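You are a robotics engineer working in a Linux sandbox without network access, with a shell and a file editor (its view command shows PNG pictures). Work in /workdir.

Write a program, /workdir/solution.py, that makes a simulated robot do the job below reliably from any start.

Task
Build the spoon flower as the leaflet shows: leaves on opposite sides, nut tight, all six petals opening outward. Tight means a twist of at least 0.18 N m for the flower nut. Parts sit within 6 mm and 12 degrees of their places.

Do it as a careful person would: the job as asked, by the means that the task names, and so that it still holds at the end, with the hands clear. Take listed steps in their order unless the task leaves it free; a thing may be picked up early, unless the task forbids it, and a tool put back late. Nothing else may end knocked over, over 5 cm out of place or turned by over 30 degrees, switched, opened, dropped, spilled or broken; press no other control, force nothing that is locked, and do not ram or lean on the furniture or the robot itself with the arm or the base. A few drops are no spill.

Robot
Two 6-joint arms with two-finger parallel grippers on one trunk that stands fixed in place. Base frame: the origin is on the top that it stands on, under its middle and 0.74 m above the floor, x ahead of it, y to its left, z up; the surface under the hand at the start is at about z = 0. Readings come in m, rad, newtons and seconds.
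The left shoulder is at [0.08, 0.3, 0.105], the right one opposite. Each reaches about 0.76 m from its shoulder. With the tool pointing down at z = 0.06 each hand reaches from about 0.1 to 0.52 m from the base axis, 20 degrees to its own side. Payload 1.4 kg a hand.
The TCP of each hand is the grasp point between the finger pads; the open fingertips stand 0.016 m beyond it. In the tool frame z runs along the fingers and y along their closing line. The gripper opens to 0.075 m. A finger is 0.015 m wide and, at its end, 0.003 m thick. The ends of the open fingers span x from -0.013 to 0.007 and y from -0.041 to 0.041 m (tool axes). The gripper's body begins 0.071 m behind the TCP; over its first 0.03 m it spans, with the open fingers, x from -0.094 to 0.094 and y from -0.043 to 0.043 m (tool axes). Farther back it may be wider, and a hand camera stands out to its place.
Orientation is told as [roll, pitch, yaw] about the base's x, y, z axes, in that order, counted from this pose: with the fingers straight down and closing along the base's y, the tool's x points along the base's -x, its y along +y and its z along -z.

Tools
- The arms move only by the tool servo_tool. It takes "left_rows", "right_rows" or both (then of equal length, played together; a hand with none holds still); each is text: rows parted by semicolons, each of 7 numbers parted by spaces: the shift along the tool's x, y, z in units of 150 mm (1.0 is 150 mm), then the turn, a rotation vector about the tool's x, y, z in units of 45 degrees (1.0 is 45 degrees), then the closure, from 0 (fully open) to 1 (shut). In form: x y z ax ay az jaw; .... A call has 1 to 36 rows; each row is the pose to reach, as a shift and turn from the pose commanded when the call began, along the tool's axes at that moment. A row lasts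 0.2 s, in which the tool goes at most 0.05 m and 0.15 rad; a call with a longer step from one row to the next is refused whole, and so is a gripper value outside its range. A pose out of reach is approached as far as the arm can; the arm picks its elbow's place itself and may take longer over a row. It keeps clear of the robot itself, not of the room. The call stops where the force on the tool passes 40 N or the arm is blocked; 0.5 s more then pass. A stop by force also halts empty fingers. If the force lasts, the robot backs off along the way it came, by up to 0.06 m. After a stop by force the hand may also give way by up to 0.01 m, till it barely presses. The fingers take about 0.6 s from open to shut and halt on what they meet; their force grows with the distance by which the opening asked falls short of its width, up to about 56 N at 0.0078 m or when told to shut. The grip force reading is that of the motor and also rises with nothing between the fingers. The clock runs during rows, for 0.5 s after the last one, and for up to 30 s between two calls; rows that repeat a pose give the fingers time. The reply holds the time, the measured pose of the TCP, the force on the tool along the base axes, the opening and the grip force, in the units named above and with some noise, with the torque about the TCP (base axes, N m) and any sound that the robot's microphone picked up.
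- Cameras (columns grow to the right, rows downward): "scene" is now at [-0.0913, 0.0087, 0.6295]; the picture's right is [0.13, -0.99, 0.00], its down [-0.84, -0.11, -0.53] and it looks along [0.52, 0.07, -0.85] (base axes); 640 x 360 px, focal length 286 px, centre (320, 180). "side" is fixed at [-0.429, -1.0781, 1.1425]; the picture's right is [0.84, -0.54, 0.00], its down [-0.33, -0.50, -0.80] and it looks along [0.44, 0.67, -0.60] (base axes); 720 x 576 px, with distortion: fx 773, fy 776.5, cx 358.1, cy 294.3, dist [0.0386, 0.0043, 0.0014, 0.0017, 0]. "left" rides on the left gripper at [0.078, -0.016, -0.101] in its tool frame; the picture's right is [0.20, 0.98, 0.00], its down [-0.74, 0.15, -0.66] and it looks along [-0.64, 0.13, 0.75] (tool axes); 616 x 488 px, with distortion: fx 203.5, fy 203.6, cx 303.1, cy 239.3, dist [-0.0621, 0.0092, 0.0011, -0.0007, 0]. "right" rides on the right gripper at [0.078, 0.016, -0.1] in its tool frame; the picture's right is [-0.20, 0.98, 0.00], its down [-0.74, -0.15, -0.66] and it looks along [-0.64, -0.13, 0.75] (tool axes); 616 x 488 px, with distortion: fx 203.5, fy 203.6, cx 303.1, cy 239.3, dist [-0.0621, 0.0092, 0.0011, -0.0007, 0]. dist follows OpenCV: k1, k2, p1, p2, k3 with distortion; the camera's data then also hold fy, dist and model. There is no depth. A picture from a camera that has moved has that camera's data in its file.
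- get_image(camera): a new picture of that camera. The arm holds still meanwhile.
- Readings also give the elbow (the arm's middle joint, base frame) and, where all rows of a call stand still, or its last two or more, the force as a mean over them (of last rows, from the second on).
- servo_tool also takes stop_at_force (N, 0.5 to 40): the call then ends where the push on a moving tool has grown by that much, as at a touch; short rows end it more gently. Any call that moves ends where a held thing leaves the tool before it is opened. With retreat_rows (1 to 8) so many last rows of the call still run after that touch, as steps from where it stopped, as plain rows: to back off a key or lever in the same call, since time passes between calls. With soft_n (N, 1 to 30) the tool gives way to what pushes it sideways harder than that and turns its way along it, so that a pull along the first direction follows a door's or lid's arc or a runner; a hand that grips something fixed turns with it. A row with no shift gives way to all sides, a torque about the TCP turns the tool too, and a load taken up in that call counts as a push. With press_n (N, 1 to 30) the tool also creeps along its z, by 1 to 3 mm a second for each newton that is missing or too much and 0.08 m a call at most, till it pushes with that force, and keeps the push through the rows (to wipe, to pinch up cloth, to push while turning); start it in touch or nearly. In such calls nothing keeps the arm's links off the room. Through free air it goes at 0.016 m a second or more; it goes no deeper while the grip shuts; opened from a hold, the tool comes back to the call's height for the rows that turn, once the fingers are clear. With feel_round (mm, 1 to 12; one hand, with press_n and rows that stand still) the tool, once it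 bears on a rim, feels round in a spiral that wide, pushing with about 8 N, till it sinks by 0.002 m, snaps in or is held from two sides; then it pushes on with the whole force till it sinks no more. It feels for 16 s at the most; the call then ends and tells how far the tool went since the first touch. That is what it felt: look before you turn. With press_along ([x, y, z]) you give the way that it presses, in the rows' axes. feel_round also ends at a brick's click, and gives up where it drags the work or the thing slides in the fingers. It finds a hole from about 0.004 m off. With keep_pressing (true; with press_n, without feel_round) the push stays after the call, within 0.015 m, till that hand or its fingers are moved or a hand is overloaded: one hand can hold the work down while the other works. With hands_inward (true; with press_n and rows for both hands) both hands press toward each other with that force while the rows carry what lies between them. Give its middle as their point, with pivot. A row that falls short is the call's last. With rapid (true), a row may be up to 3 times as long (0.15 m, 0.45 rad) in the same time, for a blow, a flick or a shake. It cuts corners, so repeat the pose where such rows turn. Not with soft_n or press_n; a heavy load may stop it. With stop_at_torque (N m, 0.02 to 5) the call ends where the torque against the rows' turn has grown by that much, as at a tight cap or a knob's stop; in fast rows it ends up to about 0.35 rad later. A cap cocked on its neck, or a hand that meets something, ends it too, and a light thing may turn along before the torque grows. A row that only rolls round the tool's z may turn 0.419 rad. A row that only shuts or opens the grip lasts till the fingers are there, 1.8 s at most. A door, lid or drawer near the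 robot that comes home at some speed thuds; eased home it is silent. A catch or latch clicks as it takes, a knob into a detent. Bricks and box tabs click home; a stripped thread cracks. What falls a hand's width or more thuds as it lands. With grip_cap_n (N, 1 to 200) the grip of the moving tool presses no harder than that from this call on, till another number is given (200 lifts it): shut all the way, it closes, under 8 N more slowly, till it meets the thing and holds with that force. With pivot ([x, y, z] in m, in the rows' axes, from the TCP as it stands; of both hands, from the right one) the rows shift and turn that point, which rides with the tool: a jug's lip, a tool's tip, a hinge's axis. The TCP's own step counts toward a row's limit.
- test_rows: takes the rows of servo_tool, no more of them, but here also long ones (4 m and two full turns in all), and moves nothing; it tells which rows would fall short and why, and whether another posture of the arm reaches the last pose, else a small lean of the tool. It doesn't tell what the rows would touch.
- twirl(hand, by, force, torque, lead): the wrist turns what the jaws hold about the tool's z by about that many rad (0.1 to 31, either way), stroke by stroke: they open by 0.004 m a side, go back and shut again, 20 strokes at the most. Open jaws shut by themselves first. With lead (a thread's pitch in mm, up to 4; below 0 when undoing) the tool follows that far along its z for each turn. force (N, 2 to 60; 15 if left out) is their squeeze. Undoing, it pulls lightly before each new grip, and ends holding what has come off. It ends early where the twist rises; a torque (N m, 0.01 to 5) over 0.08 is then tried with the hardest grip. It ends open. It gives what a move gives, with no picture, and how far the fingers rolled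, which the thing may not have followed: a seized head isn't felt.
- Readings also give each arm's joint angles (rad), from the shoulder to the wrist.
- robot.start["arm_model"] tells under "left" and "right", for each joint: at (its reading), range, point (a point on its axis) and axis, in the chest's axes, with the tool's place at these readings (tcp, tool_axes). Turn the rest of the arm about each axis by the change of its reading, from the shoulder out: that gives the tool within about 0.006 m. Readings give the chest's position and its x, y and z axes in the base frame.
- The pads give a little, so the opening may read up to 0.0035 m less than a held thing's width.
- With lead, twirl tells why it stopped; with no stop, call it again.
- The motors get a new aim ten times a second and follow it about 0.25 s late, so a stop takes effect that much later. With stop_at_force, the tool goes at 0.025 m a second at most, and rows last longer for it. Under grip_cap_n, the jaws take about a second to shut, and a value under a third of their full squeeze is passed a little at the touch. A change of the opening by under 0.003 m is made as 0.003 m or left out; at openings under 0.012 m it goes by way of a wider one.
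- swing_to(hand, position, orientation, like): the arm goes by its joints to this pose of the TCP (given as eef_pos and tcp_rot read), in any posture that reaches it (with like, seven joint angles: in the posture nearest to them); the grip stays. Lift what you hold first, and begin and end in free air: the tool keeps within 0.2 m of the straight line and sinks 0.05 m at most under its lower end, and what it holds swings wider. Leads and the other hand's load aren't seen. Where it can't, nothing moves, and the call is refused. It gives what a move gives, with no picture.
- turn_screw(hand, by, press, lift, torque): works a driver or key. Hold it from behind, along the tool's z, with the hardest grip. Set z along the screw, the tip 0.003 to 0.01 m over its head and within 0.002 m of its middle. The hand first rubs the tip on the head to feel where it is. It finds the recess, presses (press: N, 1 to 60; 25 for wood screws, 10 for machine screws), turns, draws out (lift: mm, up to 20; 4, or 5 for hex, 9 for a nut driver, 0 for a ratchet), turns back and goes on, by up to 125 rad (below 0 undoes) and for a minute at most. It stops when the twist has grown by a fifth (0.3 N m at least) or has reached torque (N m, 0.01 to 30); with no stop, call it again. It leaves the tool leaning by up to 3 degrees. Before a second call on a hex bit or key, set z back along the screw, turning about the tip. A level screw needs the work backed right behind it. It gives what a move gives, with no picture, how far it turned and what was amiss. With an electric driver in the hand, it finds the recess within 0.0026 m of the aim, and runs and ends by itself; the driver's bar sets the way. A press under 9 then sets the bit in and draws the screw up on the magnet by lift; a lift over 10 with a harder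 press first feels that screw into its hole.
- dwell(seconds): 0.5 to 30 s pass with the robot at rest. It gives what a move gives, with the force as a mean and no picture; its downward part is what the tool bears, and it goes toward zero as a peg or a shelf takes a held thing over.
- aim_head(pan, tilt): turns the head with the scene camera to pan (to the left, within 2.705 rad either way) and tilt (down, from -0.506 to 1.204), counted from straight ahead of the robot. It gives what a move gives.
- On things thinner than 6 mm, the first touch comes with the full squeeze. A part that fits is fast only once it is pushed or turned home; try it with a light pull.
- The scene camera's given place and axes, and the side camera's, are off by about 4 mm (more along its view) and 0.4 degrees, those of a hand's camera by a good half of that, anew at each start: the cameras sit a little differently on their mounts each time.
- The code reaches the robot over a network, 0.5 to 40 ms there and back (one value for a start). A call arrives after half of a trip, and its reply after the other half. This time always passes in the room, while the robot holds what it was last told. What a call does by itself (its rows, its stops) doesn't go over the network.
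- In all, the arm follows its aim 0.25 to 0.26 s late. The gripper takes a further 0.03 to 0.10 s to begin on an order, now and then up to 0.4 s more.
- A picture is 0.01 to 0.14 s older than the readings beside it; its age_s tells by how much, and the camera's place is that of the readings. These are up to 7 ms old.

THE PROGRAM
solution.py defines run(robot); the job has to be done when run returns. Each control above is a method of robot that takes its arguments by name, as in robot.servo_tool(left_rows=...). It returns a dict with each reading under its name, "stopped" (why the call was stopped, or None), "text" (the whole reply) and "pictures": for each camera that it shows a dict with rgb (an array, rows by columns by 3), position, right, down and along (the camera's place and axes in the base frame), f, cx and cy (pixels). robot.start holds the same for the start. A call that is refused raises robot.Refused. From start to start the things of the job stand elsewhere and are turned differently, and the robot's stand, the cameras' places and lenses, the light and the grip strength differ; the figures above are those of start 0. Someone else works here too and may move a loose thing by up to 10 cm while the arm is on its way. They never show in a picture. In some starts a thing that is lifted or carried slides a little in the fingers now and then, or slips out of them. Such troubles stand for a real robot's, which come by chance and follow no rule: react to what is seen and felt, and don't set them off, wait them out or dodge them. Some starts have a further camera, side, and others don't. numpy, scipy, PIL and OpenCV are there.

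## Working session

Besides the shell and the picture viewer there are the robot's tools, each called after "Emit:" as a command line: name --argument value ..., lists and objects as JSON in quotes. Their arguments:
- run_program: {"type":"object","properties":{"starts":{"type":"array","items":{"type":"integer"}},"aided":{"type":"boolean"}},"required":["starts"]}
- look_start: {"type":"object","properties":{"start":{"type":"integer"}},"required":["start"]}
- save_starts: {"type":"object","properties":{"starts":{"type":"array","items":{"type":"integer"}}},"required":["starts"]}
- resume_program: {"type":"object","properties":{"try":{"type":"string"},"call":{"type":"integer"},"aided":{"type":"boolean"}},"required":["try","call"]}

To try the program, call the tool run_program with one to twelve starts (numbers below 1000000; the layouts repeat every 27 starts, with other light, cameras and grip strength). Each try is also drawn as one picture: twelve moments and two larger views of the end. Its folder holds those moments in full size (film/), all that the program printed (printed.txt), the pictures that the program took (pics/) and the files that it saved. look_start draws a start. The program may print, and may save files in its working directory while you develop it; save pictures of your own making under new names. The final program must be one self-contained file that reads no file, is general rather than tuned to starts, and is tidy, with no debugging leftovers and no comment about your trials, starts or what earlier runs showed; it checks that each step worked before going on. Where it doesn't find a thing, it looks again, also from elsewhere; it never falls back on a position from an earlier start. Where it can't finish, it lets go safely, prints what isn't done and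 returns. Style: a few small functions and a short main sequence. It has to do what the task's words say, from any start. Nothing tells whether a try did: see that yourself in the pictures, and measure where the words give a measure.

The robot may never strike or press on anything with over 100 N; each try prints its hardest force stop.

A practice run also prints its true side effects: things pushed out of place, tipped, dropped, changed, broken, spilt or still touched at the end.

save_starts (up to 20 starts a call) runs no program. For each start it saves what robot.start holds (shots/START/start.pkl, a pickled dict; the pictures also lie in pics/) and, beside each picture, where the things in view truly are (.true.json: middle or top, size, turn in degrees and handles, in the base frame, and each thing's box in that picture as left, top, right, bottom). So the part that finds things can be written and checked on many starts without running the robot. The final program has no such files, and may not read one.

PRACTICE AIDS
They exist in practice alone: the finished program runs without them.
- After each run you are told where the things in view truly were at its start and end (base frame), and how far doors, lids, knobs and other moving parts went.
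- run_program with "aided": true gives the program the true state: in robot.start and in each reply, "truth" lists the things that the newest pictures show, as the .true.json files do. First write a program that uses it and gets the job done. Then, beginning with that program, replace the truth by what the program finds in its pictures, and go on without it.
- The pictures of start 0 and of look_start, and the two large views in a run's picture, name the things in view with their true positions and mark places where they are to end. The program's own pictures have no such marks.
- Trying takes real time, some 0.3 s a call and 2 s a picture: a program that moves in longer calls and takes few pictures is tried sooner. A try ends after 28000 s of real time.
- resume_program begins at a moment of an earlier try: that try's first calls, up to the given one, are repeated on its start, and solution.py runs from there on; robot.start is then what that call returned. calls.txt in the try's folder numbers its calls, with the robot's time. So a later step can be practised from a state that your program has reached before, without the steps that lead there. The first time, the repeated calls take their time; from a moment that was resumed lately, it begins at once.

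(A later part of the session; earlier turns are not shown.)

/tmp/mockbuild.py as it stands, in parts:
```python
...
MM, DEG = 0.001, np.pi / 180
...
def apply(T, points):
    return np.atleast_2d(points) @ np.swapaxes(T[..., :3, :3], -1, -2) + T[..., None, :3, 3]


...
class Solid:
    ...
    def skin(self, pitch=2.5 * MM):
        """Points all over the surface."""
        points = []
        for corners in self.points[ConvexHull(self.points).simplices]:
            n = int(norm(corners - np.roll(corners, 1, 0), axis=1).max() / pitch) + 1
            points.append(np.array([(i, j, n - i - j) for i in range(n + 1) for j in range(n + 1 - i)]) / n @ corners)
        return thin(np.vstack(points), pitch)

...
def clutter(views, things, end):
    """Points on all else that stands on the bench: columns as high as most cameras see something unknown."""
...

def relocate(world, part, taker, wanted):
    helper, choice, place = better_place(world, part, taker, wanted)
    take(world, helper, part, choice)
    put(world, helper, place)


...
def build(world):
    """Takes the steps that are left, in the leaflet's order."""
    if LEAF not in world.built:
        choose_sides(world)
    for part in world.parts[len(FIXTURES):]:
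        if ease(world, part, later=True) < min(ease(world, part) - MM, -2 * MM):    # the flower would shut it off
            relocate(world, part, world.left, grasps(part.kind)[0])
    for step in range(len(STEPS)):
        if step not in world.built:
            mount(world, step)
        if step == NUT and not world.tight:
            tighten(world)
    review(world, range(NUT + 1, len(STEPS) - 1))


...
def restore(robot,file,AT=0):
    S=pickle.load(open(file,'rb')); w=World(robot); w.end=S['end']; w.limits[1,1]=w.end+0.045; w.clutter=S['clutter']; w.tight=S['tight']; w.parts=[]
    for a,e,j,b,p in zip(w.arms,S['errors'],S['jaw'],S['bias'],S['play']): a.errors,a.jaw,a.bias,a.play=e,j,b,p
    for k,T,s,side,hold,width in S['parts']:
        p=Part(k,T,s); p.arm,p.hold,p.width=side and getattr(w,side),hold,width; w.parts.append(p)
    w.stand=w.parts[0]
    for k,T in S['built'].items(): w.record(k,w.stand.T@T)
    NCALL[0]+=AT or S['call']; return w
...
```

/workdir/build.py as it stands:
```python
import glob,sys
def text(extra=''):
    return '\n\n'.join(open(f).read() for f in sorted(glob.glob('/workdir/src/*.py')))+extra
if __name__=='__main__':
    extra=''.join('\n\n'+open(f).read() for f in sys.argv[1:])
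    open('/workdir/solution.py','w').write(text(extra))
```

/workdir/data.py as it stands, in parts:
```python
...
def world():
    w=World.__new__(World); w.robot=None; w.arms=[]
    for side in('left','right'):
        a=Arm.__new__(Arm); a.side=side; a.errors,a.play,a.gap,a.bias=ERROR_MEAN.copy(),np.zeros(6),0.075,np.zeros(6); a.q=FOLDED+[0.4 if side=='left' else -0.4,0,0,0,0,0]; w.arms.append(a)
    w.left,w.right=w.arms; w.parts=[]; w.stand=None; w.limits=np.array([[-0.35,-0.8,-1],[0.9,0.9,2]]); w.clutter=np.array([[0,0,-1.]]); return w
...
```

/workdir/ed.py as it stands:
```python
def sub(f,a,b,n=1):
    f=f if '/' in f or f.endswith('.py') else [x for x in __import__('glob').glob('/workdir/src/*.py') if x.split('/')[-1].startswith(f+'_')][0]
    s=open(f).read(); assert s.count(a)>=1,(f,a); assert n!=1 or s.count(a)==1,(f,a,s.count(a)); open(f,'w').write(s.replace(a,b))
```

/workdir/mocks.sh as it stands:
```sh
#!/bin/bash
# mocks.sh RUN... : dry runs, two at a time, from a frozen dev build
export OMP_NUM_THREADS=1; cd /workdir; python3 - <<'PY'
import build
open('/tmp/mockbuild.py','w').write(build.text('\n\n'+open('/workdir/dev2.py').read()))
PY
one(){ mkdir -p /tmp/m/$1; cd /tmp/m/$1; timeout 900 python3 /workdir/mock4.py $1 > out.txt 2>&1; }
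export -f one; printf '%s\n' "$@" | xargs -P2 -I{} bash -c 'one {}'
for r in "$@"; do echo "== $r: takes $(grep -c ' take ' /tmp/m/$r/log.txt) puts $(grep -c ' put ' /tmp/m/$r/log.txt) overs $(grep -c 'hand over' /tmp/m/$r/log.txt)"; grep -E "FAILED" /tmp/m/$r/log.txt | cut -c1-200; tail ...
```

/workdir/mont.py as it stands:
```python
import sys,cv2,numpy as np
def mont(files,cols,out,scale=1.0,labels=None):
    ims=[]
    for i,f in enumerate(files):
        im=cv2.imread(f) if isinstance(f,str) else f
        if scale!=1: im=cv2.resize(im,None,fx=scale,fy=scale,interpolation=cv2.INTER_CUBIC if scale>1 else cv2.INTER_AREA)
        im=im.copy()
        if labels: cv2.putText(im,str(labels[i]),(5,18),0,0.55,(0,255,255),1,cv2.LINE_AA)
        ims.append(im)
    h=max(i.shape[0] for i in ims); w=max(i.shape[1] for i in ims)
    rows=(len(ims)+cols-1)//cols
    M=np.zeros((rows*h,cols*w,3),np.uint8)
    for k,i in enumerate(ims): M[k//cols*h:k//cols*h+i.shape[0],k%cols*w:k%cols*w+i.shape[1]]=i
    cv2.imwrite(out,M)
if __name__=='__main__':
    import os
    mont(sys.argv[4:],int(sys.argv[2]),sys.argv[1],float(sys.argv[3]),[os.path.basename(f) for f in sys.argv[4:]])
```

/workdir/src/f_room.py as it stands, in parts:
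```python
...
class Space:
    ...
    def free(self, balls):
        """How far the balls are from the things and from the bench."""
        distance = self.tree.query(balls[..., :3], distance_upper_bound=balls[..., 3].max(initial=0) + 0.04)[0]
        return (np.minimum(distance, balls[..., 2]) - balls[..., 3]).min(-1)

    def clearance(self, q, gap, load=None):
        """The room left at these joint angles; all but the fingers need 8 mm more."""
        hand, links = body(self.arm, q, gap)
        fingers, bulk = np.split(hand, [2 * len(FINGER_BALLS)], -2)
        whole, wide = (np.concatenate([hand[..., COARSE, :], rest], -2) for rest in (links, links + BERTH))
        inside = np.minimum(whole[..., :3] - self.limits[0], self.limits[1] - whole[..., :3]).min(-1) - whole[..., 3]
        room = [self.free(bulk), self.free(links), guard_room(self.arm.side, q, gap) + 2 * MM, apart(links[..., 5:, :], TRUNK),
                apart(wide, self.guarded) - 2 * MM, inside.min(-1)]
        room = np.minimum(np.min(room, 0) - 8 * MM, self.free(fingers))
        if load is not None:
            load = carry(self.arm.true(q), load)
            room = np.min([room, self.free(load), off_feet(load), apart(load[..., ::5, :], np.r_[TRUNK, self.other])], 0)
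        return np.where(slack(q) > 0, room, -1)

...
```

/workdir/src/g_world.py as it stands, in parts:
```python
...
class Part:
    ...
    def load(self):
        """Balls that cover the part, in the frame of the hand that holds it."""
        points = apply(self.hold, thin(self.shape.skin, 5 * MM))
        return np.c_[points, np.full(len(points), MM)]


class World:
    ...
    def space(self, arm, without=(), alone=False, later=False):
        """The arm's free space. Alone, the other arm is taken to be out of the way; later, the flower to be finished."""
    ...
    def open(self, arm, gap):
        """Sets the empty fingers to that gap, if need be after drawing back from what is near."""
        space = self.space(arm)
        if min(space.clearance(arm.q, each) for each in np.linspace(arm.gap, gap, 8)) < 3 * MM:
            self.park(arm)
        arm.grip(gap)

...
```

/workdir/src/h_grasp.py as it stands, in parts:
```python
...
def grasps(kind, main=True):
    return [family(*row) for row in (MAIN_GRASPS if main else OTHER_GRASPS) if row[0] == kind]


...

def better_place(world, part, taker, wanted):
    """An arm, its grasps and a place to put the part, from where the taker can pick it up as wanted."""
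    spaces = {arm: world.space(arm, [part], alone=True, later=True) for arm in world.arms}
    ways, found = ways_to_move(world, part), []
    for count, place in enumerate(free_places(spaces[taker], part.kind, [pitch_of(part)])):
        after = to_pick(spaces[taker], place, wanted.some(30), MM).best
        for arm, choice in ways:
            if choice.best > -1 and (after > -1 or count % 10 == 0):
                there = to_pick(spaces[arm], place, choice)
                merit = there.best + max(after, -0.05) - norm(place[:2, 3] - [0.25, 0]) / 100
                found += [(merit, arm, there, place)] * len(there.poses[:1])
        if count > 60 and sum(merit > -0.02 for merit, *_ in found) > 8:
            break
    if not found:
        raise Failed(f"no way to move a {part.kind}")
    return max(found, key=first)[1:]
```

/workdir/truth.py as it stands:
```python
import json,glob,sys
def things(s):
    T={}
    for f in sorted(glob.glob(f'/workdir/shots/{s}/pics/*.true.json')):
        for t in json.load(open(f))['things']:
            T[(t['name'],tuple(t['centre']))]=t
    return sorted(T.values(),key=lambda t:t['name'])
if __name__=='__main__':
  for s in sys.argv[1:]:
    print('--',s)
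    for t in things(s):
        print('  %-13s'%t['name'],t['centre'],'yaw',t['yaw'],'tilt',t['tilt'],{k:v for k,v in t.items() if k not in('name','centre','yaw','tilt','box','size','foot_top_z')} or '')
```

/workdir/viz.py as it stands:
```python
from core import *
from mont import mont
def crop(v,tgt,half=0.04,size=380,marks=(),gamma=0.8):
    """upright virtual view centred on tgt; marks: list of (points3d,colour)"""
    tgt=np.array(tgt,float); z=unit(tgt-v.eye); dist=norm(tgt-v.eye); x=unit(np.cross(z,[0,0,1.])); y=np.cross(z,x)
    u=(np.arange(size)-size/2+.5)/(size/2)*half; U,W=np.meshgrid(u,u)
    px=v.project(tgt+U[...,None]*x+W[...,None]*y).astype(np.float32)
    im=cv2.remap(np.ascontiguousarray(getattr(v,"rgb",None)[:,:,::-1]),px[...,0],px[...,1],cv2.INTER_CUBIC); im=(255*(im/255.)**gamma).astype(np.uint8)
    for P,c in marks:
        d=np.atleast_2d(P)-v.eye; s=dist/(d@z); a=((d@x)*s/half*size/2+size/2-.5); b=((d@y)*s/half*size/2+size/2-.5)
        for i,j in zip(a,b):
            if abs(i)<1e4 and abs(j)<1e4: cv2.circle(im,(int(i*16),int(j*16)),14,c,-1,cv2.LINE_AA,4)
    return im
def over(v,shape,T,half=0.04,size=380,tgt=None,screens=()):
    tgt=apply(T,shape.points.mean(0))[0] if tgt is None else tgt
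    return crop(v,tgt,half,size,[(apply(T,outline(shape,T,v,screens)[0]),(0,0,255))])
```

Emit:
run_program --starts '[55,59,62,65,54,57,71,73,78]' --aided true

```text
start 55: the program ran to its end; ended at 423 s after 144 calls; force stops 0; side effects: none; picture: runs/056_start55/film.png
truly, at the start (base frame, m): stem sleeve middle [0.334, 0.009, 0.018], turned -8.0 degrees; stem sleeve middle [0.257, 0.33, 0.018], turned -46.0 degrees; stem sleeve middle [0.244, 0.379, 0.018], turned 150.0 degrees; spoon leaf middle [0.294, 0.113, 0.026], turned -179.0 degrees; spoon leaf middle [0.184, 0.204, 0.012], turned 96.0 degrees; petal holder middle [0.482, 0.002, 0.009], turned 86.0 degrees; centre disc middle [0.13, 0.052, 0.004], turned 177.0 degrees; spoon petal middle [0.401, 0.487, 0.013], turned 44.0 degrees; spoon petal middle [0.493, 0.481, 0.011], turned 122.0 degrees; spoon petal middle [0.174, 0.569, 0.003], turned 161.0 degrees; spoon petal middle [0.409, 0.567, 0.011], turned -66.0 degrees; spoon petal middle [0.482, 0.332, 0.003], turned 60.0 degrees; spoon petal middle [0.468, 0.604, 0.0], turned -64.0 degrees; flower nut middle [0.18, 0.379, 0.013], turned 11.0 degrees; roller guard middle [0.368, -0.33, 0.106], turned -90.0 degrees; shaft nut middle [0.368, -0.33, 0.082], turned -90.0 degrees
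truly, at the end (base frame, m): stem sleeve middle [0.334, 0.009, 0.018], turned -8.0 degrees; stem sleeve middle [0.257, 0.33, 0.018], turned -46.0 degrees; stem sleeve middle [0.244, 0.379, 0.018], turned 150.0 degrees; spoon leaf middle [0.294, 0.113, 0.026], turned -179.0 degrees; spoon leaf middle [0.184, 0.204, 0.012], turned 96.0 degrees; petal holder middle [0.482, 0.002, 0.009], turned 86.0 degrees; centre disc middle [0.13, 0.052, 0.004], turned 177.0 degrees; spoon petal middle [0.401, 0.487, 0.013], turned 44.0 degrees; spoon petal middle [0.493, 0.481, 0.011], turned 122.0 degrees; spoon petal middle [0.174, 0.569, 0.003], turned 161.0 degrees; spoon petal middle [0.409, 0.567, 0.011], turned -66.0 degrees; spoon petal middle [0.482, 0.332, 0.003], turned 60.0 degrees; spoon petal middle [0.468, 0.604, 0.0], turned -64.0 degrees; flower nut middle [0.18, 0.379, 0.013], turned 11.0 degrees; flower stand middle [0.36, 0.295, 0.095], turned -90.0 degrees; stem parts board middle [0.37, 0.125, 0.011], turned -87.0 degrees

start 59: the program ran to its end; ended at 428 s after 149 calls; force stops 0; side effects: none; picture: runs/056_start59/film.png
truly, at the start (base frame, m): stem sleeve middle [0.391, 0.005, 0.018], turned 129.0 degrees; stem sleeve middle [0.465, -0.168, 0.028], turned -35.0 degrees; stem sleeve middle [0.45, -0.246, 0.018], turned -89.0 degrees; spoon leaf middle [0.032, -0.143, 0.012], turned -78.0 degrees; spoon leaf middle [0.224, -0.27, 0.012], turned -177.0 degrees; petal holder middle [0.132, 0.017, 0.009], turned 83.0 degrees; centre disc middle [0.175, -0.134, 0.01], turned -61.0 degrees; spoon petal middle [0.365, 0.153, 0.011], turned 43.0 degrees; spoon petal middle [0.28, 0.209, 0.013], turned 133.0 degrees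; spoon petal middle [0.103, 0.108, 0.003], turned 72.0 degrees; spoon petal middle [0.441, 0.085, 0.003], turned 89.0 degrees; spoon petal middle [0.26, 0.276, 0.013], turned -137.0 degrees; spoon petal middle [0.045, 0.196, 0.049], turned -175.0 degrees; flower nut middle [0.454, 0.031, 0.013], turned 98.0 degrees; petal board middle [0.335, 0.232, 0.012], turned -91.0 degrees; spool nut middle [0.33, -0.45, 0.098], turned -90.0 degrees
truly, at the end (base frame, m): stem sleeve middle [0.391, 0.005, 0.018], turned 129.0 degrees; stem sleeve middle [0.465, -0.168, 0.028], turned -35.0 degrees; stem sleeve middle [0.45, -0.246, 0.018], turned -89.0 degrees; spoon leaf middle [0.032, -0.143, 0.012], turned -78.0 degrees; spoon leaf middle [0.224, -0.27, 0.012], turned -177.0 degrees; petal holder middle [0.132, 0.017, 0.009], turned 83.0 degrees; centre disc middle [0.175, -0.134, 0.01], turned -61.0 degrees; spoon petal middle [0.365, 0.153, 0.011], turned 43.0 degrees; spoon petal middle [0.28, 0.209, 0.013], turned 133.0 degrees; spoon petal middle [0.103, 0.108, 0.003], turned 72.0 degrees; spoon petal middle [0.441, 0.085, 0.003], turned 89.0 degrees; spoon petal middle [0.26, 0.276, 0.013], turned -137.0 degrees; spoon petal middle [0.045, 0.196, 0.049], turned -175.0 degrees; flower nut middle [0.454, 0.031, 0.013], turned 98.0 degrees; flower stand middle [0.31, 0.045, 0.095], turned -90.0 degrees; petal board middle [0.335, 0.232, 0.012], turned -91.0 degrees

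start 62: the program ran to its end; ended at 426 s after 146 calls; force stops 0; side effects: none; picture: runs/056_start62/film.png
truly, at the start (base frame, m): stem sleeve middle [0.438, -0.052, 0.028], turned 138.0 degrees; stem sleeve middle [0.242, 0.194, 0.018], turned -165.0 degrees; stem sleeve middle [0.339, -0.089, 0.018], turned -79.0 degrees; spoon leaf middle [0.399, -0.145, 0.012], turned -76.0 degrees; spoon leaf middle [0.345, 0.036, 0.023], turned -48.0 degrees; petal holder middle [0.476, 0.179, 0.009], turned 25.0 degrees; centre disc middle [0.286, -0.115, 0.004], turned -155.0 degrees; spoon petal middle [0.138, 0.426, 0.003], turned -108.0 degrees; spoon petal middle [0.303, 0.349, 0.013], turned -69.0 degrees; spoon petal middle [0.435, 0.471, 0.007], turned 53.0 degrees; spoon petal middle [0.295, 0.435, 0.011], turned -132.0 degrees; spoon petal middle [0.186, 0.341, 0.003], turned -17.0 degrees; spoon petal middle [0.486, 0.398, 0.013], turned 113.0 degrees; flower nut middle [0.186, 0.214, 0.013], turned 22.0 degrees; spool nut middle [0.38, -0.3, 0.098], turned -90.0 degrees; wire spool middle [0.38, -0.3, 0.068], turned -90.0 degrees
truly, at the end (base frame, m): stem sleeve middle [0.438, -0.052, 0.028], turned 138.0 degrees; stem sleeve middle [0.242, 0.194, 0.018], turned -165.0 degrees; stem sleeve middle [0.339, -0.089, 0.018], turned -79.0 degrees; spoon leaf middle [0.399, -0.145, 0.012], turned -76.0 degrees; spoon leaf middle [0.345, 0.036, 0.023], turned -48.0 degrees; petal holder middle [0.476, 0.179, 0.009], turned 25.0 degrees; centre disc middle [0.286, -0.115, 0.004], turned -155.0 degrees; spoon petal middle [0.138, 0.426, 0.003], turned -108.0 degrees; spoon petal middle [0.303, 0.349, 0.013], turned -69.0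 degrees; spoon petal middle [0.435, 0.471, 0.007], turned 53.0 degrees; spoon petal middle [0.295, 0.435, 0.011], turned -132.0 degrees; spoon petal middle [0.186, 0.341, 0.003], turned -17.0 degrees; spoon petal middle [0.486, 0.398, 0.013], turned 113.0 degrees; flower nut middle [0.186, 0.214, 0.013], turned 22.0 degrees; flower stand middle [0.36, 0.195, 0.095], turned -90.0 degrees; stem parts board middle [0.346, 0.019, 0.011], turned -90.0 degrees

start 65: the program ran to its end; ended at 593 s after 194 calls; force stops 0; side effects: none; picture: runs/056_start65/film.png
truly, at the start (base frame, m): stem sleeve middle [0.228, 0.373, 0.018], turned 68.0 degrees; stem sleeve middle [0.42, 0.196, 0.028], turned 146.0 degrees; stem sleeve middle [0.191, 0.32, 0.018], turned -87.0 degrees; spoon leaf middle [0.184, 0.078, 0.012], turned -23.0 degrees; spoon leaf middle [0.144, 0.386, 0.012], turned -140.0 degrees; petal holder middle [0.376, 0.059, 0.009], turned 80.0 degrees; centre disc middle [0.272, 0.454, 0.004], turned 75.0 degrees; spoon petal middle [0.274, 0.671, 0.003], turned 170.0 degrees; spoon petal middle [0.606, 0.649, 0.003], turned -70.0 degrees; spoon petal middle [0.078, 0.584, 0.003], turned -164.0 degrees; spoon petal middle [0.358, 0.525, 0.015], turned -44.0 degrees; spoon petal middle [0.484, 0.371, 0.003], turned 1.0 degrees; spoon petal middle [0.454, 0.572, 0.013], turned -44.0 degrees; flower nut middle [0.125, 0.508, 0.013], turned 95.0 degrees; guard nut middle [0.368, -0.278, 0.108], turned -90.0 degrees; roller guard middle [0.368, -0.23, 0.106], turned -90.0 degrees
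truly, at the end (base frame, m): stem sleeve middle [0.228, 0.373, 0.018], turned 68.0 degrees; stem sleeve middle [0.42, 0.196, 0.028], turned 146.0 degrees; stem sleeve middle [0.191, 0.32, 0.018], turned -87.0 degrees; spoon leaf middle [0.184, 0.078, 0.012], turned -23.0 degrees; spoon leaf middle [0.144, 0.386, 0.012], turned -140.0 degrees; petal holder middle [0.376, 0.059, 0.009], turned 80.0 degrees; centre disc middle [0.272, 0.454, 0.004], turned 75.0 degrees; spoon petal middle [0.274, 0.671, 0.003], turned 170.0 degrees; spoon petal middle [0.606, 0.649, 0.003], turned -70.0 degrees; spoon petal middle [0.078, 0.584, 0.003], turned -164.0 degrees; spoon petal middle [0.358, 0.525, 0.015], turned -44.0 degrees; spoon petal middle [0.484, 0.371, 0.003], turned 1.0 degrees; spoon petal middle [0.454, 0.572, 0.013], turned -44.0 degrees; flower nut middle [0.125, 0.508, 0.013], turned 95.0 degrees; flower stand middle [0.36, 0.395, 0.095], turned -90.0 degrees; wire spool middle [0.38, -0.1, 0.068], turned -90.0 degrees

start 54: the program ran to its end; ended at 463 s after 158 calls; force stops 0; side effects: none; picture: runs/056_start54/film.png
truly, at the start (base frame, m): stem sleeve middle [0.497, -0.215, 0.018], turned -169.0 degrees; stem sleeve middle [0.552, -0.175, 0.018], turned -29.0 degrees; stem sleeve middle [0.102, -0.057, 0.018], turned 176.0 degrees; spoon leaf middle [0.283, -0.175, 0.02], turned 62.0 degrees; spoon leaf middle [0.145, 0.128, 0.012], turned 118.0 degrees; petal holder middle [0.159, 0.003, 0.009], turned 32.0 degrees; centre disc middle [0.242, 0.113, 0.004], turned 105.0 degrees; spoon petal middle [0.285, 0.16, 0.007], turned -47.0 degrees; spoon petal middle [0.583, 0.395, 0.003], turned 104.0 degrees;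 spoon petal middle [0.459, 0.385, 0.003], turned -178.0 degrees; spoon petal middle [0.406, 0.206, 0.011], turned 72.0 degrees; spoon petal middle [0.152, 0.245, 0.003], turned -154.0 degrees; spoon petal middle [0.309, 0.367, 0.003], turned 9.0 degrees; flower nut middle [0.484, 0.087, 0.013], turned 99.0 degrees; spool nut middle [0.38, -0.4, 0.098], turned -90.0 degrees; petal board middle [0.379, 0.256, 0.012], turned -83.0 degrees
truly, at the end (base frame, m): stem sleeve middle [0.497, -0.215, 0.018], turned -169.0 degrees; stem sleeve middle [0.552, -0.175, 0.018], turned -29.0 degrees; stem sleeve middle [0.102, -0.057, 0.018], turned 176.0 degrees; spoon leaf middle [0.283, -0.175, 0.02], turned 62.0 degrees; spoon leaf middle [0.145, 0.128, 0.012], turned 118.0 degrees; petal holder middle [0.159, 0.003, 0.009], turned 32.0 degrees; centre disc middle [0.242, 0.113, 0.004], turned 105.0 degrees; spoon petal middle [0.285, 0.16, 0.007], turned -47.0 degrees; spoon petal middle [0.583, 0.395, 0.003], turned 104.0 degrees; spoon petal middle [0.459, 0.385, 0.003], turned -178.0 degrees; spoon petal middle [0.406, 0.206, 0.011], turned 72.0 degrees; spoon petal middle [0.152, 0.245, 0.003], turned -154.0 degrees; spoon petal middle [0.309, 0.367, 0.003], turned 9.0 degrees; flower nut middle [0.484, 0.087, 0.013], turned 99.0 degrees; flower stand middle [0.36, 0.095, 0.095], turned -90.0 degrees; stem parts board middle [0.375, -0.085, 0.011], turned -90.0 degrees

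start 57: the program ran to its end; ended at 514 s after 175 calls; force stops 0; side effects: none; picture: runs/056_start57/film.png
truly, at the start (base frame, m): stem sleeve middle [0.412, -0.257, 0.018], turned 81.0 degrees; stem sleeve middle [0.169, -0.241, 0.018], turned -133.0 degrees; stem sleeve middle [0.104, 0.003, 0.018], turned -78.0 degrees; spoon leaf middle [0.455, -0.047, 0.022], turned -81.0 degrees; spoon leaf middle [0.378, -0.093, 0.022], turned 107.0 degrees; petal holder middle [0.355, -0.237, 0.009], turned -85.0 degrees; centre disc middle [0.527, -0.145, 0.009], turned -175.0 degrees; spoon petal middle [0.16, -0.031, 0.003], turned -139.0 degrees; spoon petal middle [0.592, 0.352, 0.003], turned 122.0 degrees; spoon petal middle [0.498, 0.381, 0.003], turned 159.0 degrees; spoon petal middle [0.177, 0.338, 0.003], turned 16.0 degrees; spoon petal middle [0.186, 0.065, 0.003], turned 59.0 degrees; spoon petal middle [0.464, 0.129, 0.003], turned -21.0 degrees; flower nut middle [0.186, 0.134, 0.013], turned -84.0 degrees; spool nut middle [0.38, -0.4, 0.098], turned -90.0 degrees; petal board middle [0.37, 0.28, 0.012], turned -90.0 degrees
truly, at the end (base frame, m): stem sleeve middle [0.412, -0.257, 0.018], turned 81.0 degrees; stem sleeve middle [0.169, -0.241, 0.018], turned -133.0 degrees; stem sleeve middle [0.104, 0.003, 0.018], turned -78.0 degrees; spoon leaf middle [0.455, -0.047, 0.022], turned -81.0 degrees; spoon leaf middle [0.378, -0.093, 0.022], turned 107.0 degrees; petal holder middle [0.355, -0.237, 0.009], turned -85.0 degrees; centre disc middle [0.527, -0.145, 0.009], turned -175.0 degrees; spoon petal middle [0.16, -0.031, 0.003], turned -139.0 degrees; spoon petal middle [0.592, 0.352, 0.003], turned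 122.0 degrees; spoon petal middle [0.498, 0.381, 0.003], turned 159.0 degrees; spoon petal middle [0.177, 0.338, 0.003], turned 16.0 degrees; spoon petal middle [0.186, 0.065, 0.003], turned 59.0 degrees; spoon petal middle [0.464, 0.129, 0.003], turned -21.0 degrees; flower nut middle [0.186, 0.134, 0.013], turned -84.0 degrees; flower stand middle [0.36, 0.095, 0.095], turned -90.0 degrees; petal board middle [0.37, 0.28, 0.012], turned -90.0 degrees

start 71: the program ran to its end; ended at 522 s after 178 calls; force stops 0; side effects: none; picture: runs/056_start71/film.png
truly, at the start (base frame, m): stem sleeve middle [0.347, -0.247, 0.008], turned -180.0 degrees; stem sleeve middle [0.47, -0.218, 0.028], turned -138.0 degrees; stem sleeve middle [0.369, -0.153, 0.028], turned -141.0 degrees; spoon leaf middle [0.459, 0.001, 0.012], turned -85.0 degrees; spoon leaf middle [0.088, -0.096, 0.012], turned -142.0 degrees; petal holder middle [0.541, -0.281, 0.009], turned 22.0 degrees; centre disc middle [0.313, -0.29, 0.004], turned 80.0 degrees; spoon petal middle [0.174, 0.174, 0.003], turned 115.0 degrees; spoon petal middle [0.417, 0.144, 0.007], turned -95.0 degrees; spoon petal middle [0.265, 0.09, 0.003], turned 157.0 degrees; spoon petal middle [0.152, 0.036, 0.003], turned -91.0 degrees; spoon petal middle [0.289, 0.291, 0.011], turned -115.0 degrees; spoon petal middle [0.489, 0.117, 0.007], turned -85.0 degrees; flower nut middle [0.246, -0.009, 0.013], turned 73.0 degrees; petal board middle [0.363, 0.231, 0.012], turned -94.0 degrees; spool nut middle [0.38, -0.45, 0.098], turned -90.0 degrees
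truly, at the end (base frame, m): stem sleeve middle [0.347, -0.247, 0.008], turned -180.0 degrees; stem sleeve middle [0.47, -0.218, 0.028], turned -138.0 degrees; stem sleeve middle [0.369, -0.153, 0.028], turned -141.0 degrees; spoon leaf middle [0.459, 0.001, 0.012], turned -85.0 degrees; spoon leaf middle [0.088, -0.096, 0.012], turned -142.0 degrees; petal holder middle [0.541, -0.281, 0.009], turned 22.0 degrees; centre disc middle [0.313, -0.29, 0.004], turned 80.0 degrees; spoon petal middle [0.174, 0.174, 0.003], turned 115.0 degrees; spoon petal middle [0.417, 0.144, 0.007], turned -95.0 degrees; spoon petal middle [0.265, 0.09, 0.003], turned 157.0 degrees; spoon petal middle [0.152, 0.036, 0.003], turned -91.0 degrees; spoon petal middle [0.289, 0.291, 0.011], turned -115.0 degrees; spoon petal middle [0.489, 0.117, 0.007], turned -85.0 degrees; flower nut middle [0.246, -0.009, 0.013], turned 73.0 degrees; flower stand middle [0.36, 0.045, 0.095], turned -90.0 degrees; stem parts board middle [0.375, -0.135, 0.011], turned -90.0 degrees

start 73: the program ran to its end; ended at 444 s after 153 calls; force stops 0; side effects: none; picture: runs/056_start73/film.png
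truly, at the start (base frame, m): stem sleeve middle [0.441, 0.103, 0.018], turned -150.0 degrees; stem sleeve middle [0.405, -0.189, 0.028], turned -145.0 degrees; stem sleeve middle [0.331, 0.126, 0.018], turned -102.0 degrees; spoon leaf middle [0.184, -0.235, 0.012], turned 33.0 degrees; spoon leaf middle [0.139, -0.131, 0.012], turned -105.0 degrees; petal holder middle [0.637, -0.197, 0.009], turned -161.0 degrees; centre disc middle [0.419, -0.307, 0.004], turned 58.0 degrees; spoon petal middle [0.246, 0.072, 0.003], turned 177.0 degrees; spoon petal middle [0.329, 0.191, 0.013], turned -116.0 degrees; spoon petal middle [0.253, 0.003, 0.003], turned -145.0 degrees; spoon petal middle [0.462, 0.033, 0.003], turned -2.0 degrees; spoon petal middle [0.335, 0.334, 0.003], turned -22.0 degrees; spoon petal middle [0.446, 0.201, 0.015], turned 179.0 degrees; flower nut middle [0.103, 0.172, 0.013], turned 32.0 degrees; petal board middle [0.37, 0.23, 0.012], turned -90.0 degrees; spool nut middle [0.38, -0.45, 0.098], turned -90.0 degrees
truly, at the end (base frame, m): stem sleeve middle [0.441, 0.103, 0.018], turned -150.0 degrees; stem sleeve middle [0.405, -0.189, 0.028], turned -145.0 degrees; stem sleeve middle [0.331, 0.126, 0.018], turned -102.0 degrees; spoon leaf middle [0.184, -0.235, 0.012], turned 33.0 degrees; spoon leaf middle [0.139, -0.131, 0.012], turned -105.0 degrees; petal holder middle [0.637, -0.197, 0.009], turned -161.0 degrees; centre disc middle [0.419, -0.307, 0.004], turned 58.0 degrees; spoon petal middle [0.246, 0.072, 0.003], turned 177.0 degrees; spoon petal middle [0.329, 0.191, 0.013], turned -116.0 degrees; spoon petal middle [0.253, 0.003, 0.003], turned -145.0 degrees; spoon petal middle [0.462, 0.033, 0.003], turned -2.0 degrees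; spoon petal middle [0.335, 0.334, 0.003], turned -22.0 degrees; spoon petal middle [0.446, 0.201, 0.015], turned 179.0 degrees; flower nut middle [0.103, 0.172, 0.013], turned 32.0 degrees; flower stand middle [0.36, 0.045, 0.095], turned -90.0 degrees; stem parts board middle [0.381, -0.142, 0.011], turned -88.0 degrees

start 78: the program ran to its end; ended at 789 s after 245 calls; force stops 0; side effects: none; picture: runs/056_start78/film.png
truly, at the start (base frame, m): stem sleeve middle [0.139, -0.077, 0.018], turned 179.0 degrees; stem sleeve middle [0.323, -0.109, 0.028], turned 117.0 degrees; stem sleeve middle [0.208, 0.05, 0.018], turned -107.0 degrees; spoon leaf middle [0.398, 0.031, 0.012], turned 90.0 degrees; spoon leaf middle [0.431, -0.097, 0.034], turned 42.0 degrees; petal holder middle [0.179, -0.285, 0.009], turned -40.0 degrees; centre disc middle [0.338, -0.228, 0.011], turned 165.0 degrees; spoon petal middle [0.398, 0.17, 0.014], turned -32.0 degrees; spoon petal middle [0.124, 0.186, 0.008], turned 104.0 degrees; spoon petal middle [0.313, 0.331, 0.003], turned 27.0 degrees; spoon petal middle [0.417, 0.274, 0.013], turned -24.0 degrees; spoon petal middle [0.451, 0.09, 0.003], turned -89.0 degrees; spoon petal middle [0.248, 0.147, 0.007], turned -111.0 degrees; flower nut middle [0.118, 0.052, 0.013], turned 159.0 degrees; petal board middle [0.32, 0.23, 0.012], turned -90.0 degrees; spool nut middle [0.33, -0.45, 0.098], turned -90.0 degrees
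truly, at the end (base frame, m): stem sleeve middle [0.139, -0.077, 0.018], turned 179.0 degrees; stem sleeve middle [0.323, -0.109, 0.028], turned 117.0 degrees; stem sleeve middle [0.208, 0.05, 0.018], turned -107.0 degrees; spoon leaf middle [0.398, 0.031, 0.012], turned 90.0 degrees; spoon leaf middle [0.431, -0.097, 0.034], turned 42.0 degrees; petal holder middle [0.179, -0.285, 0.009], turned -40.0 degrees; centre disc middle [0.338, -0.228, 0.011], turned 165.0 degrees; spoon petal middle [0.398, 0.17, 0.014], turned -32.0 degrees; spoon petal middle [0.124, 0.186, 0.008], turned 104.0 degrees; spoon petal middle [0.313, 0.331, 0.003], turned 27.0 degrees; spoon petal middle [0.417, 0.274, 0.013], turned -24.0 degrees; spoon petal middle [0.451, 0.09, 0.003], turned -89.0 degrees; spoon petal middle [0.248, 0.147, 0.007], turned -111.0 degrees; flower nut middle [0.118, 0.052, 0.013], turned 159.0 degrees; flower stand middle [0.31, 0.045, 0.095], turned -90.0 degrees; stem parts board middle [0.325, -0.135, 0.011], turned -90.0 degrees
```

```bash
cd /workdir; for d in runs/056*; do echo $d; grep -E "SURVEY|MISSING|END|STOP|FAILED|Trace" $d/log.txt | cut -c1-250; done; awk 'NF==3{if($2>m)m=$2}END{print m}' /tmp/mem.txt
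```

```text
runs/056_start54
  618 c158 v48 SURVEY stand [357.92  94.77   0.15] yaw -89 ho59/1/0 pe70/1/0 pe69/0/0 pe67/1/0 pe63/2/-0 pe62/0/0 pe59/1/0 le81/1/0 le77/1/-0 sl78/1/0 sl76/1/0 sl76/0/0 di80/1/0 nu81/0/0 614
  618 c158 v48 END cpu 131 MB 446
runs/056_start55
  490 c144 v40 SURVEY stand [357.41 295.01   0.24] yaw -92 ho58/1/0 pe80/1/0 pe74/2/0 pe69/2/0 pe66/3/1 pe66/1/0 pe64/1/0 le82/1/1 le77/2/-0 sl83/1/0 sl83/1/0 sl77/2/0 di81/2/0 nu81/1/0 485
  490 c144 v40 END cpu 101 MB 408
runs/056_start57
  825 c175 v49 SURVEY stand [358.67  95.21   0.11] yaw -91 ho56/0/0 pe68/1/0 pe67/0/0 pe64/1/0 pe64/1/0 pe58/1/0 le78/1/-0 le75/1/-0 sl81/1/0 sl79/1/0 sl77/0/0 di70/1/-1 nu82/1/0 pe45/2/0 821
  825 c175 v49 END cpu 224 MB 448
runs/056_start59
  799 c149 v40 SURVEY stand [307.76  45.53   0.09] yaw -90 ho63/1/0 pe76/1/0 pe74/1/0 pe71/1/1 pe65/1/0 pe64/0/0 le78/1/-0 le76/1/-0 sl81/1/0 sl80/1/0 sl75/1/0 di83/1/-2 nu84/0/0 pe66/1/-1 794
  799 c149 v40 END cpu 214 MB 414
runs/056_start62
  494 c146 v41 SURVEY stand [357.67 194.14   0.13] yaw -90 ho55/1/0 pe71/1/0 pe69/1/1 pe67/1/0 pe67/1/0 pe67/1/0 pe65/2/0 le80/1/-1 le72/2/-0 sl75/1/0 sl75/2/0 sl67/0/0 di81/2/0 nu86/1/0 489
  494 c146 v41 END cpu 106 MB 404
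runs/056_start65
  684 c194 v53 SURVEY stand [357.72 394.84   0.1 ] yaw -95 ho53/1/0 pe76/1/1 pe71/0/0 pe63/1/0 pe58/1/0 pe57/1/0 pe48/1/4 le77/1/-0 le75/1/-0 sl78/0/0 sl76/1/0 sl68/1/0 di82/1/0 nu85/1/0 679
  684 c194 v53 END cpu 147 MB 460
runs/056_start71
  824 c178 v46 SURVEY stand [357.7   45.13   0.15] yaw -96 ho58/1/0 pe72/0/0 pe72/1/1 pe70/0/0 pe68/0/0 pe67/0/0 le80/1/-0 le71/1/-0 sl81/1/0 sl75/1/-0 sl70/0/0 di80/1/0 nu83/1/0 pe66/0/0 820
  824 c178 v46 END cpu 247 MB 415
runs/056_start73
  579 c153 v43 SURVEY stand [357.44  44.26  -0.04] yaw -89 ho53/1/0 pe73/1/0 pe70/0/0 pe67/1/-0 pe66/0/0 pe62/0/0 pe59/1/0 le80/1/-0 le75/1/-0 sl81/1/0 sl79/1/0 sl74/0/0 di79/2/0 nu79/2/0 575
  579 c153 v43 END cpu 117 MB 410
runs/056_start78
  763 c245 v60 SURVEY stand [308.32  45.23   0.18] yaw -90 pe74/0/-0 pe70/1/0 pe68/1/0 pe66/1/-0 pe64/1/0 pe46/4/0 le77/1/-0 le69/0/-1 sl82/1/0 sl77/1/0 sl74/0/0 di73/1/-2 nu80/0/0 ho56/1/0 759
  763 c245 v60 END cpu 180 MB 463
3340
```

```bash
cd /workdir; export OMP_NUM_THREADS=1; cat > e1.py <<'EOF'
from ed import *
sub('f','''        """The room left at these joint angles; all but the fingers need 8 mm more."""''','''        """The room left at these joint angles. All but the fingers want 8 mm more, and at a pinch do with less."""''')
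sub('f','''        room = np.minimum(np.min(room, 0) - 8 * MM, self.free(fingers))
''','''        room = np.min(room, 0) - 8 * MM
        room = np.minimum(np.maximum(room, np.minimum(0.4 * room, room + 4 * MM)), self.free(fingers))
''')
sub('h','''def better_place(world, part, taker, wanted):
    """An arm, its grasps and a place to put the part, from where the taker can pick it up as wanted."""
    spaces = {arm: world.space(arm, [part], alone=True, later=True) for arm in world.arms}''','''def better_place(world, part, taker, wanted, later):
    """An arm, its grasps and a place to put the part, from where the taker can pick it up as wanted, now or later."""
    spaces = {arm: world.space(arm, [part], alone=True, later=later) for arm in world.arms}''')
sub('k','''def relocate(world, part, taker, wanted):
    helper, choice, place = better_place(world, part, taker, wanted)''','''def relocate(world, part, taker, wanted, later=False):
    helper, choice, place = better_place(world, part, taker, wanted, later)''')
sub('m','relocate(world, part, world.left, grasps(part.kind)[0])','relocate(world, part, world.left, grasps(part.kind)[0], later=True)')
EOF
python3 e1.py; time ./mocks.sh 052_start33 052_start48 052_start49 056_start55 056_start59 056_start65 056_start73 056_start78
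```

```text
== 052_start33: takes 7 puts 4 overs 0
   23 c241 v34 FAILED in fetch the leaf cannot be picked up as it has to be ['fetch', 'pick_up'] [] []
Trouble: the leaf cannot be picked up as it has to be.
second survey
calls 211 sim 568.5999999999995 real 23.090430736541748
MB 209
== 052_start48: takes 22 puts 8 overs 4
The flower is built.
calls 925 sim 2681.100000000005 real 111.58802700042725
MB 227
== 052_start49: takes 20 puts 6 overs 3
The flower is built.
calls 824 sim 2317.200000000005 real 87.84924626350403
MB 219
== 056_start55: takes 20 puts 7 overs 3
   88 c994 v168 FAILED in better_place no way to move a petal ['better_place'] [] []
Trouble: no way to move a petal.
second survey
calls 829 sim 2373.7000000000025 real 88.39948582649231
MB 223
== 056_start59: takes 5 puts 2 overs 0
   10 c102 v14 FAILED in take no free way for the left arm ['take', 'move', 'follow', 'route'] [] []
Trouble: no free way for the left arm.
second survey
calls 90 sim 243.9000000000001 real 10.563086032867432
MB 195
== 056_start65: takes 20 puts 7 overs 3
   97 c970 v169 FAILED in better_place no way to move a petal ['better_place'] [] []
Trouble: no way to move a petal.
second survey
calls 803 sim 2294.1000000000054 real 96.67280292510986
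MB 221
== 056_start73: takes 22 puts 8 overs 4
The flower is built.
calls 928 sim 2603.8000000000047 real 93.42776536941528
MB 224
== 056_start78: takes 5 puts 2 overs 0
   13 c107 v14 FAILED in take no free way for the left arm ['take', 'move', 'follow', 'route'] [] []
Trouble: no free way for the left arm.
second survey
calls 95 sim 247.8000000000001 real 13.529694318771362
MB 195
real	4m57.744s
user	8m46.978s
sys	0m1.797s
```

```bash
cd /workdir; export OMP_NUM_THREADS=1; for r in 052_start33 056_start59 056_start78; do echo == $r; grep -E "take|put |FAILED|MOUNT" /tmp/m/$r/log.txt | cut -c1-110 | tail -9; done; timeout 300 python3 t40.py 056_start55 056_start65; cat > t48.py <<'EOF'
"""top view of dumps: t48.py FILE..."""
from show import *
def top(w,k=900):
    im=np.full((int(.75*k),int(1.3*k),3),255,np.uint8); px=lambda P:np.c_[(w.end+0.1-P[:,1])*k,(0.72-P[:,0])*k].astype(int)
    for P in w.clutter[np.argsort(w.clutter[:,2])]:
        cv2.circle(im,tuple(px(P[None])[0].tolist()),2,(int(220-P[2]*700),)*3,-1)
    for p in w.parts:
        for q in px(apply(p.T,p.shape.skin[::3])): cv2.circle(im,tuple(q.tolist()),1,dict(leaf=(0,160,0),sleeve=(0,160,0),petal=(200,0,0),stand=(0,0,0),nut=(0,200,200),disc=(0,100,255),holder=(200,0,200)).get(p.kind,(150,200,230)),-1)
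    for y in .3,-.3: a,b=px(np.array([[.013,y-.113],[.107,y+.113]])); cv2.rectangle(im,tuple(a.tolist()),tuple(b.tolist()),0)
    cv2.circle(im,tuple(px(np.zeros((1,2)))[0].tolist()),int(.057*k),0); cv2.line(im,(int(.1*k),0),(int(.1*k),2000),(0,0,255))
    return im
if __name__=='__main__': mont([top(restore(pickle.load(open(f,'rb'))),700) for f in sys.argv[1:]],2,'/workdir/v/a.png',1,[f.split('/')[-2] for f in sys.argv[1:]])
EOF
python3 t48.py /tmp/m/052_start33/mount3.pkl /tmp/m/056_start59/mount1.pkl runs/056_start55/survey0.pkl runs/056_start65/survey0.pkl
```

```text
== 052_start33
   15 c131 v22   take left sleeve [ 189.55 -108.15   28.37] tilt 45 rel 45 merit 11.6
   18 c186 v31 MOUNT 3 leaf
   19 c186 v31   take right leaf [ 416.87 -274.39   12.11] tilt 10 rel 15 merit 4.8
   20 c199 v32   put right [ 376.33 -333.03    3.08]
   21 c205 v32   take right leaf [ 398.55 -294.89   11.55] tilt 29 rel 10 merit 2.3
   21 c216 v33   put right [ 494.4  -243.57    3.08]
   23 c224 v33   take right leaf [ 456.96 -267.14   11.55] tilt 43 rel 25 merit 3.3
   23 c234 v34   put right [ 475.2  -271.23    3.08]
   23 c241 v34 FAILED in fetch the leaf cannot be picked up as it has to be ['fetch', 'pick_up'] [] []
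== 056_start59
    3 c11 v3   take left petal [439.32  85.43   2.95] tilt 12 rel 67 merit -5.3
    3 c22 v4   put left [197.06  34.04   0.38]
    6 c28 v4   take left nut [451.82  30.97  12.92] tilt 30 rel 30 merit 6.2
    6 c40 v5   put left [223.53 110.11   0.  ]
    7 c46 v5 MOUNT 0 sleeve
    8 c46 v5   take left sleeve [388.93   4.79  17.71] tilt 45 rel 45 merit 11.6
   10 c97 v14 MOUNT 1 leaf
   10 c97 v14   take left leaf [  28.82 -142.17   12.08] tilt 12 rel 25 merit 9.5
   10 c102 v14 FAILED in take no free way for the left arm ['take', 'move', 'follow', 'route'] [] []
== 056_start78
    3 c11 v3   take right petal [451.97  90.54  -0.15] tilt 30 rel 30 merit -8.8
    3 c22 v4   put right [146.67  20.79   0.38]
    5 c29 v4   take left leaf [396.55  31.23  11.64] tilt 12 rel 25 merit 5.0
    6 c40 v5   put left [  78.09 -100.51    3.08]
    8 c48 v5 MOUNT 0 sleeve
    9 c48 v5   take left sleeve [205.61  50.75  17.77] tilt 45 rel 45 merit 11.6
   12 c102 v14 MOUNT 1 leaf
   13 c102 v14   take left leaf [ 107.56 -133.36   11.55] tilt 20 rel 35 merit 8.8
   13 c107 v14 FAILED in take no free way for the left arm ['take', 'move', 'follow', 'route'] [] []
056_start55 [  4.   4.   3.   2. -inf   2.   2.   3.   3.   4.   4.   4.   2.   4.]
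   petal [463. 605.  -1.] None
    left 0.039 bulk links guard linkT inside fing slack [-11.   7.  99.  99.  -1.   2.   6.] tilt 32 q [ 29.  51.  57.  61. -31. -70.]
    left 0.039 bulk links guard linkT inside fing slack [-12.  -9.  99.  99.  13.   2.   9.] tilt 38 q [ 28.  48.  63.  55. -37. -71.]
056_start65 [  4.   4.   1.   4.  -7.  -4. -inf   3.   1.   4.   3.   4.   2.   4.]
   petal [603. 650.   3.] None
    left 0.006 bulk links guard linkT inside fing slack [-16.  -2.  99.  99.  80. -16.  -8.] tilt 38 q [ 29.  76.  14.  77. -35. -79.]
    left 0.006 bulk links guard linkT inside fing slack [-17.  14.  99.  99.  71. -18.  -8.] tilt 32 q [ 31.  75.  14.  78. -28. -77.]
    left 0.039 bulk links guard linkT inside fing slack [-15.  61.  99.  99.  -5. -17.  -8.] tilt 36 q [ 45.  80.  14.  75.  37. -91.]
    left 0.039 bulk links guard linkT inside fing slack [ -3.  78.  99.  99.  36. -18.  -8.] tilt 42 q [39. 76. 14. 75. 41. 82.]
```

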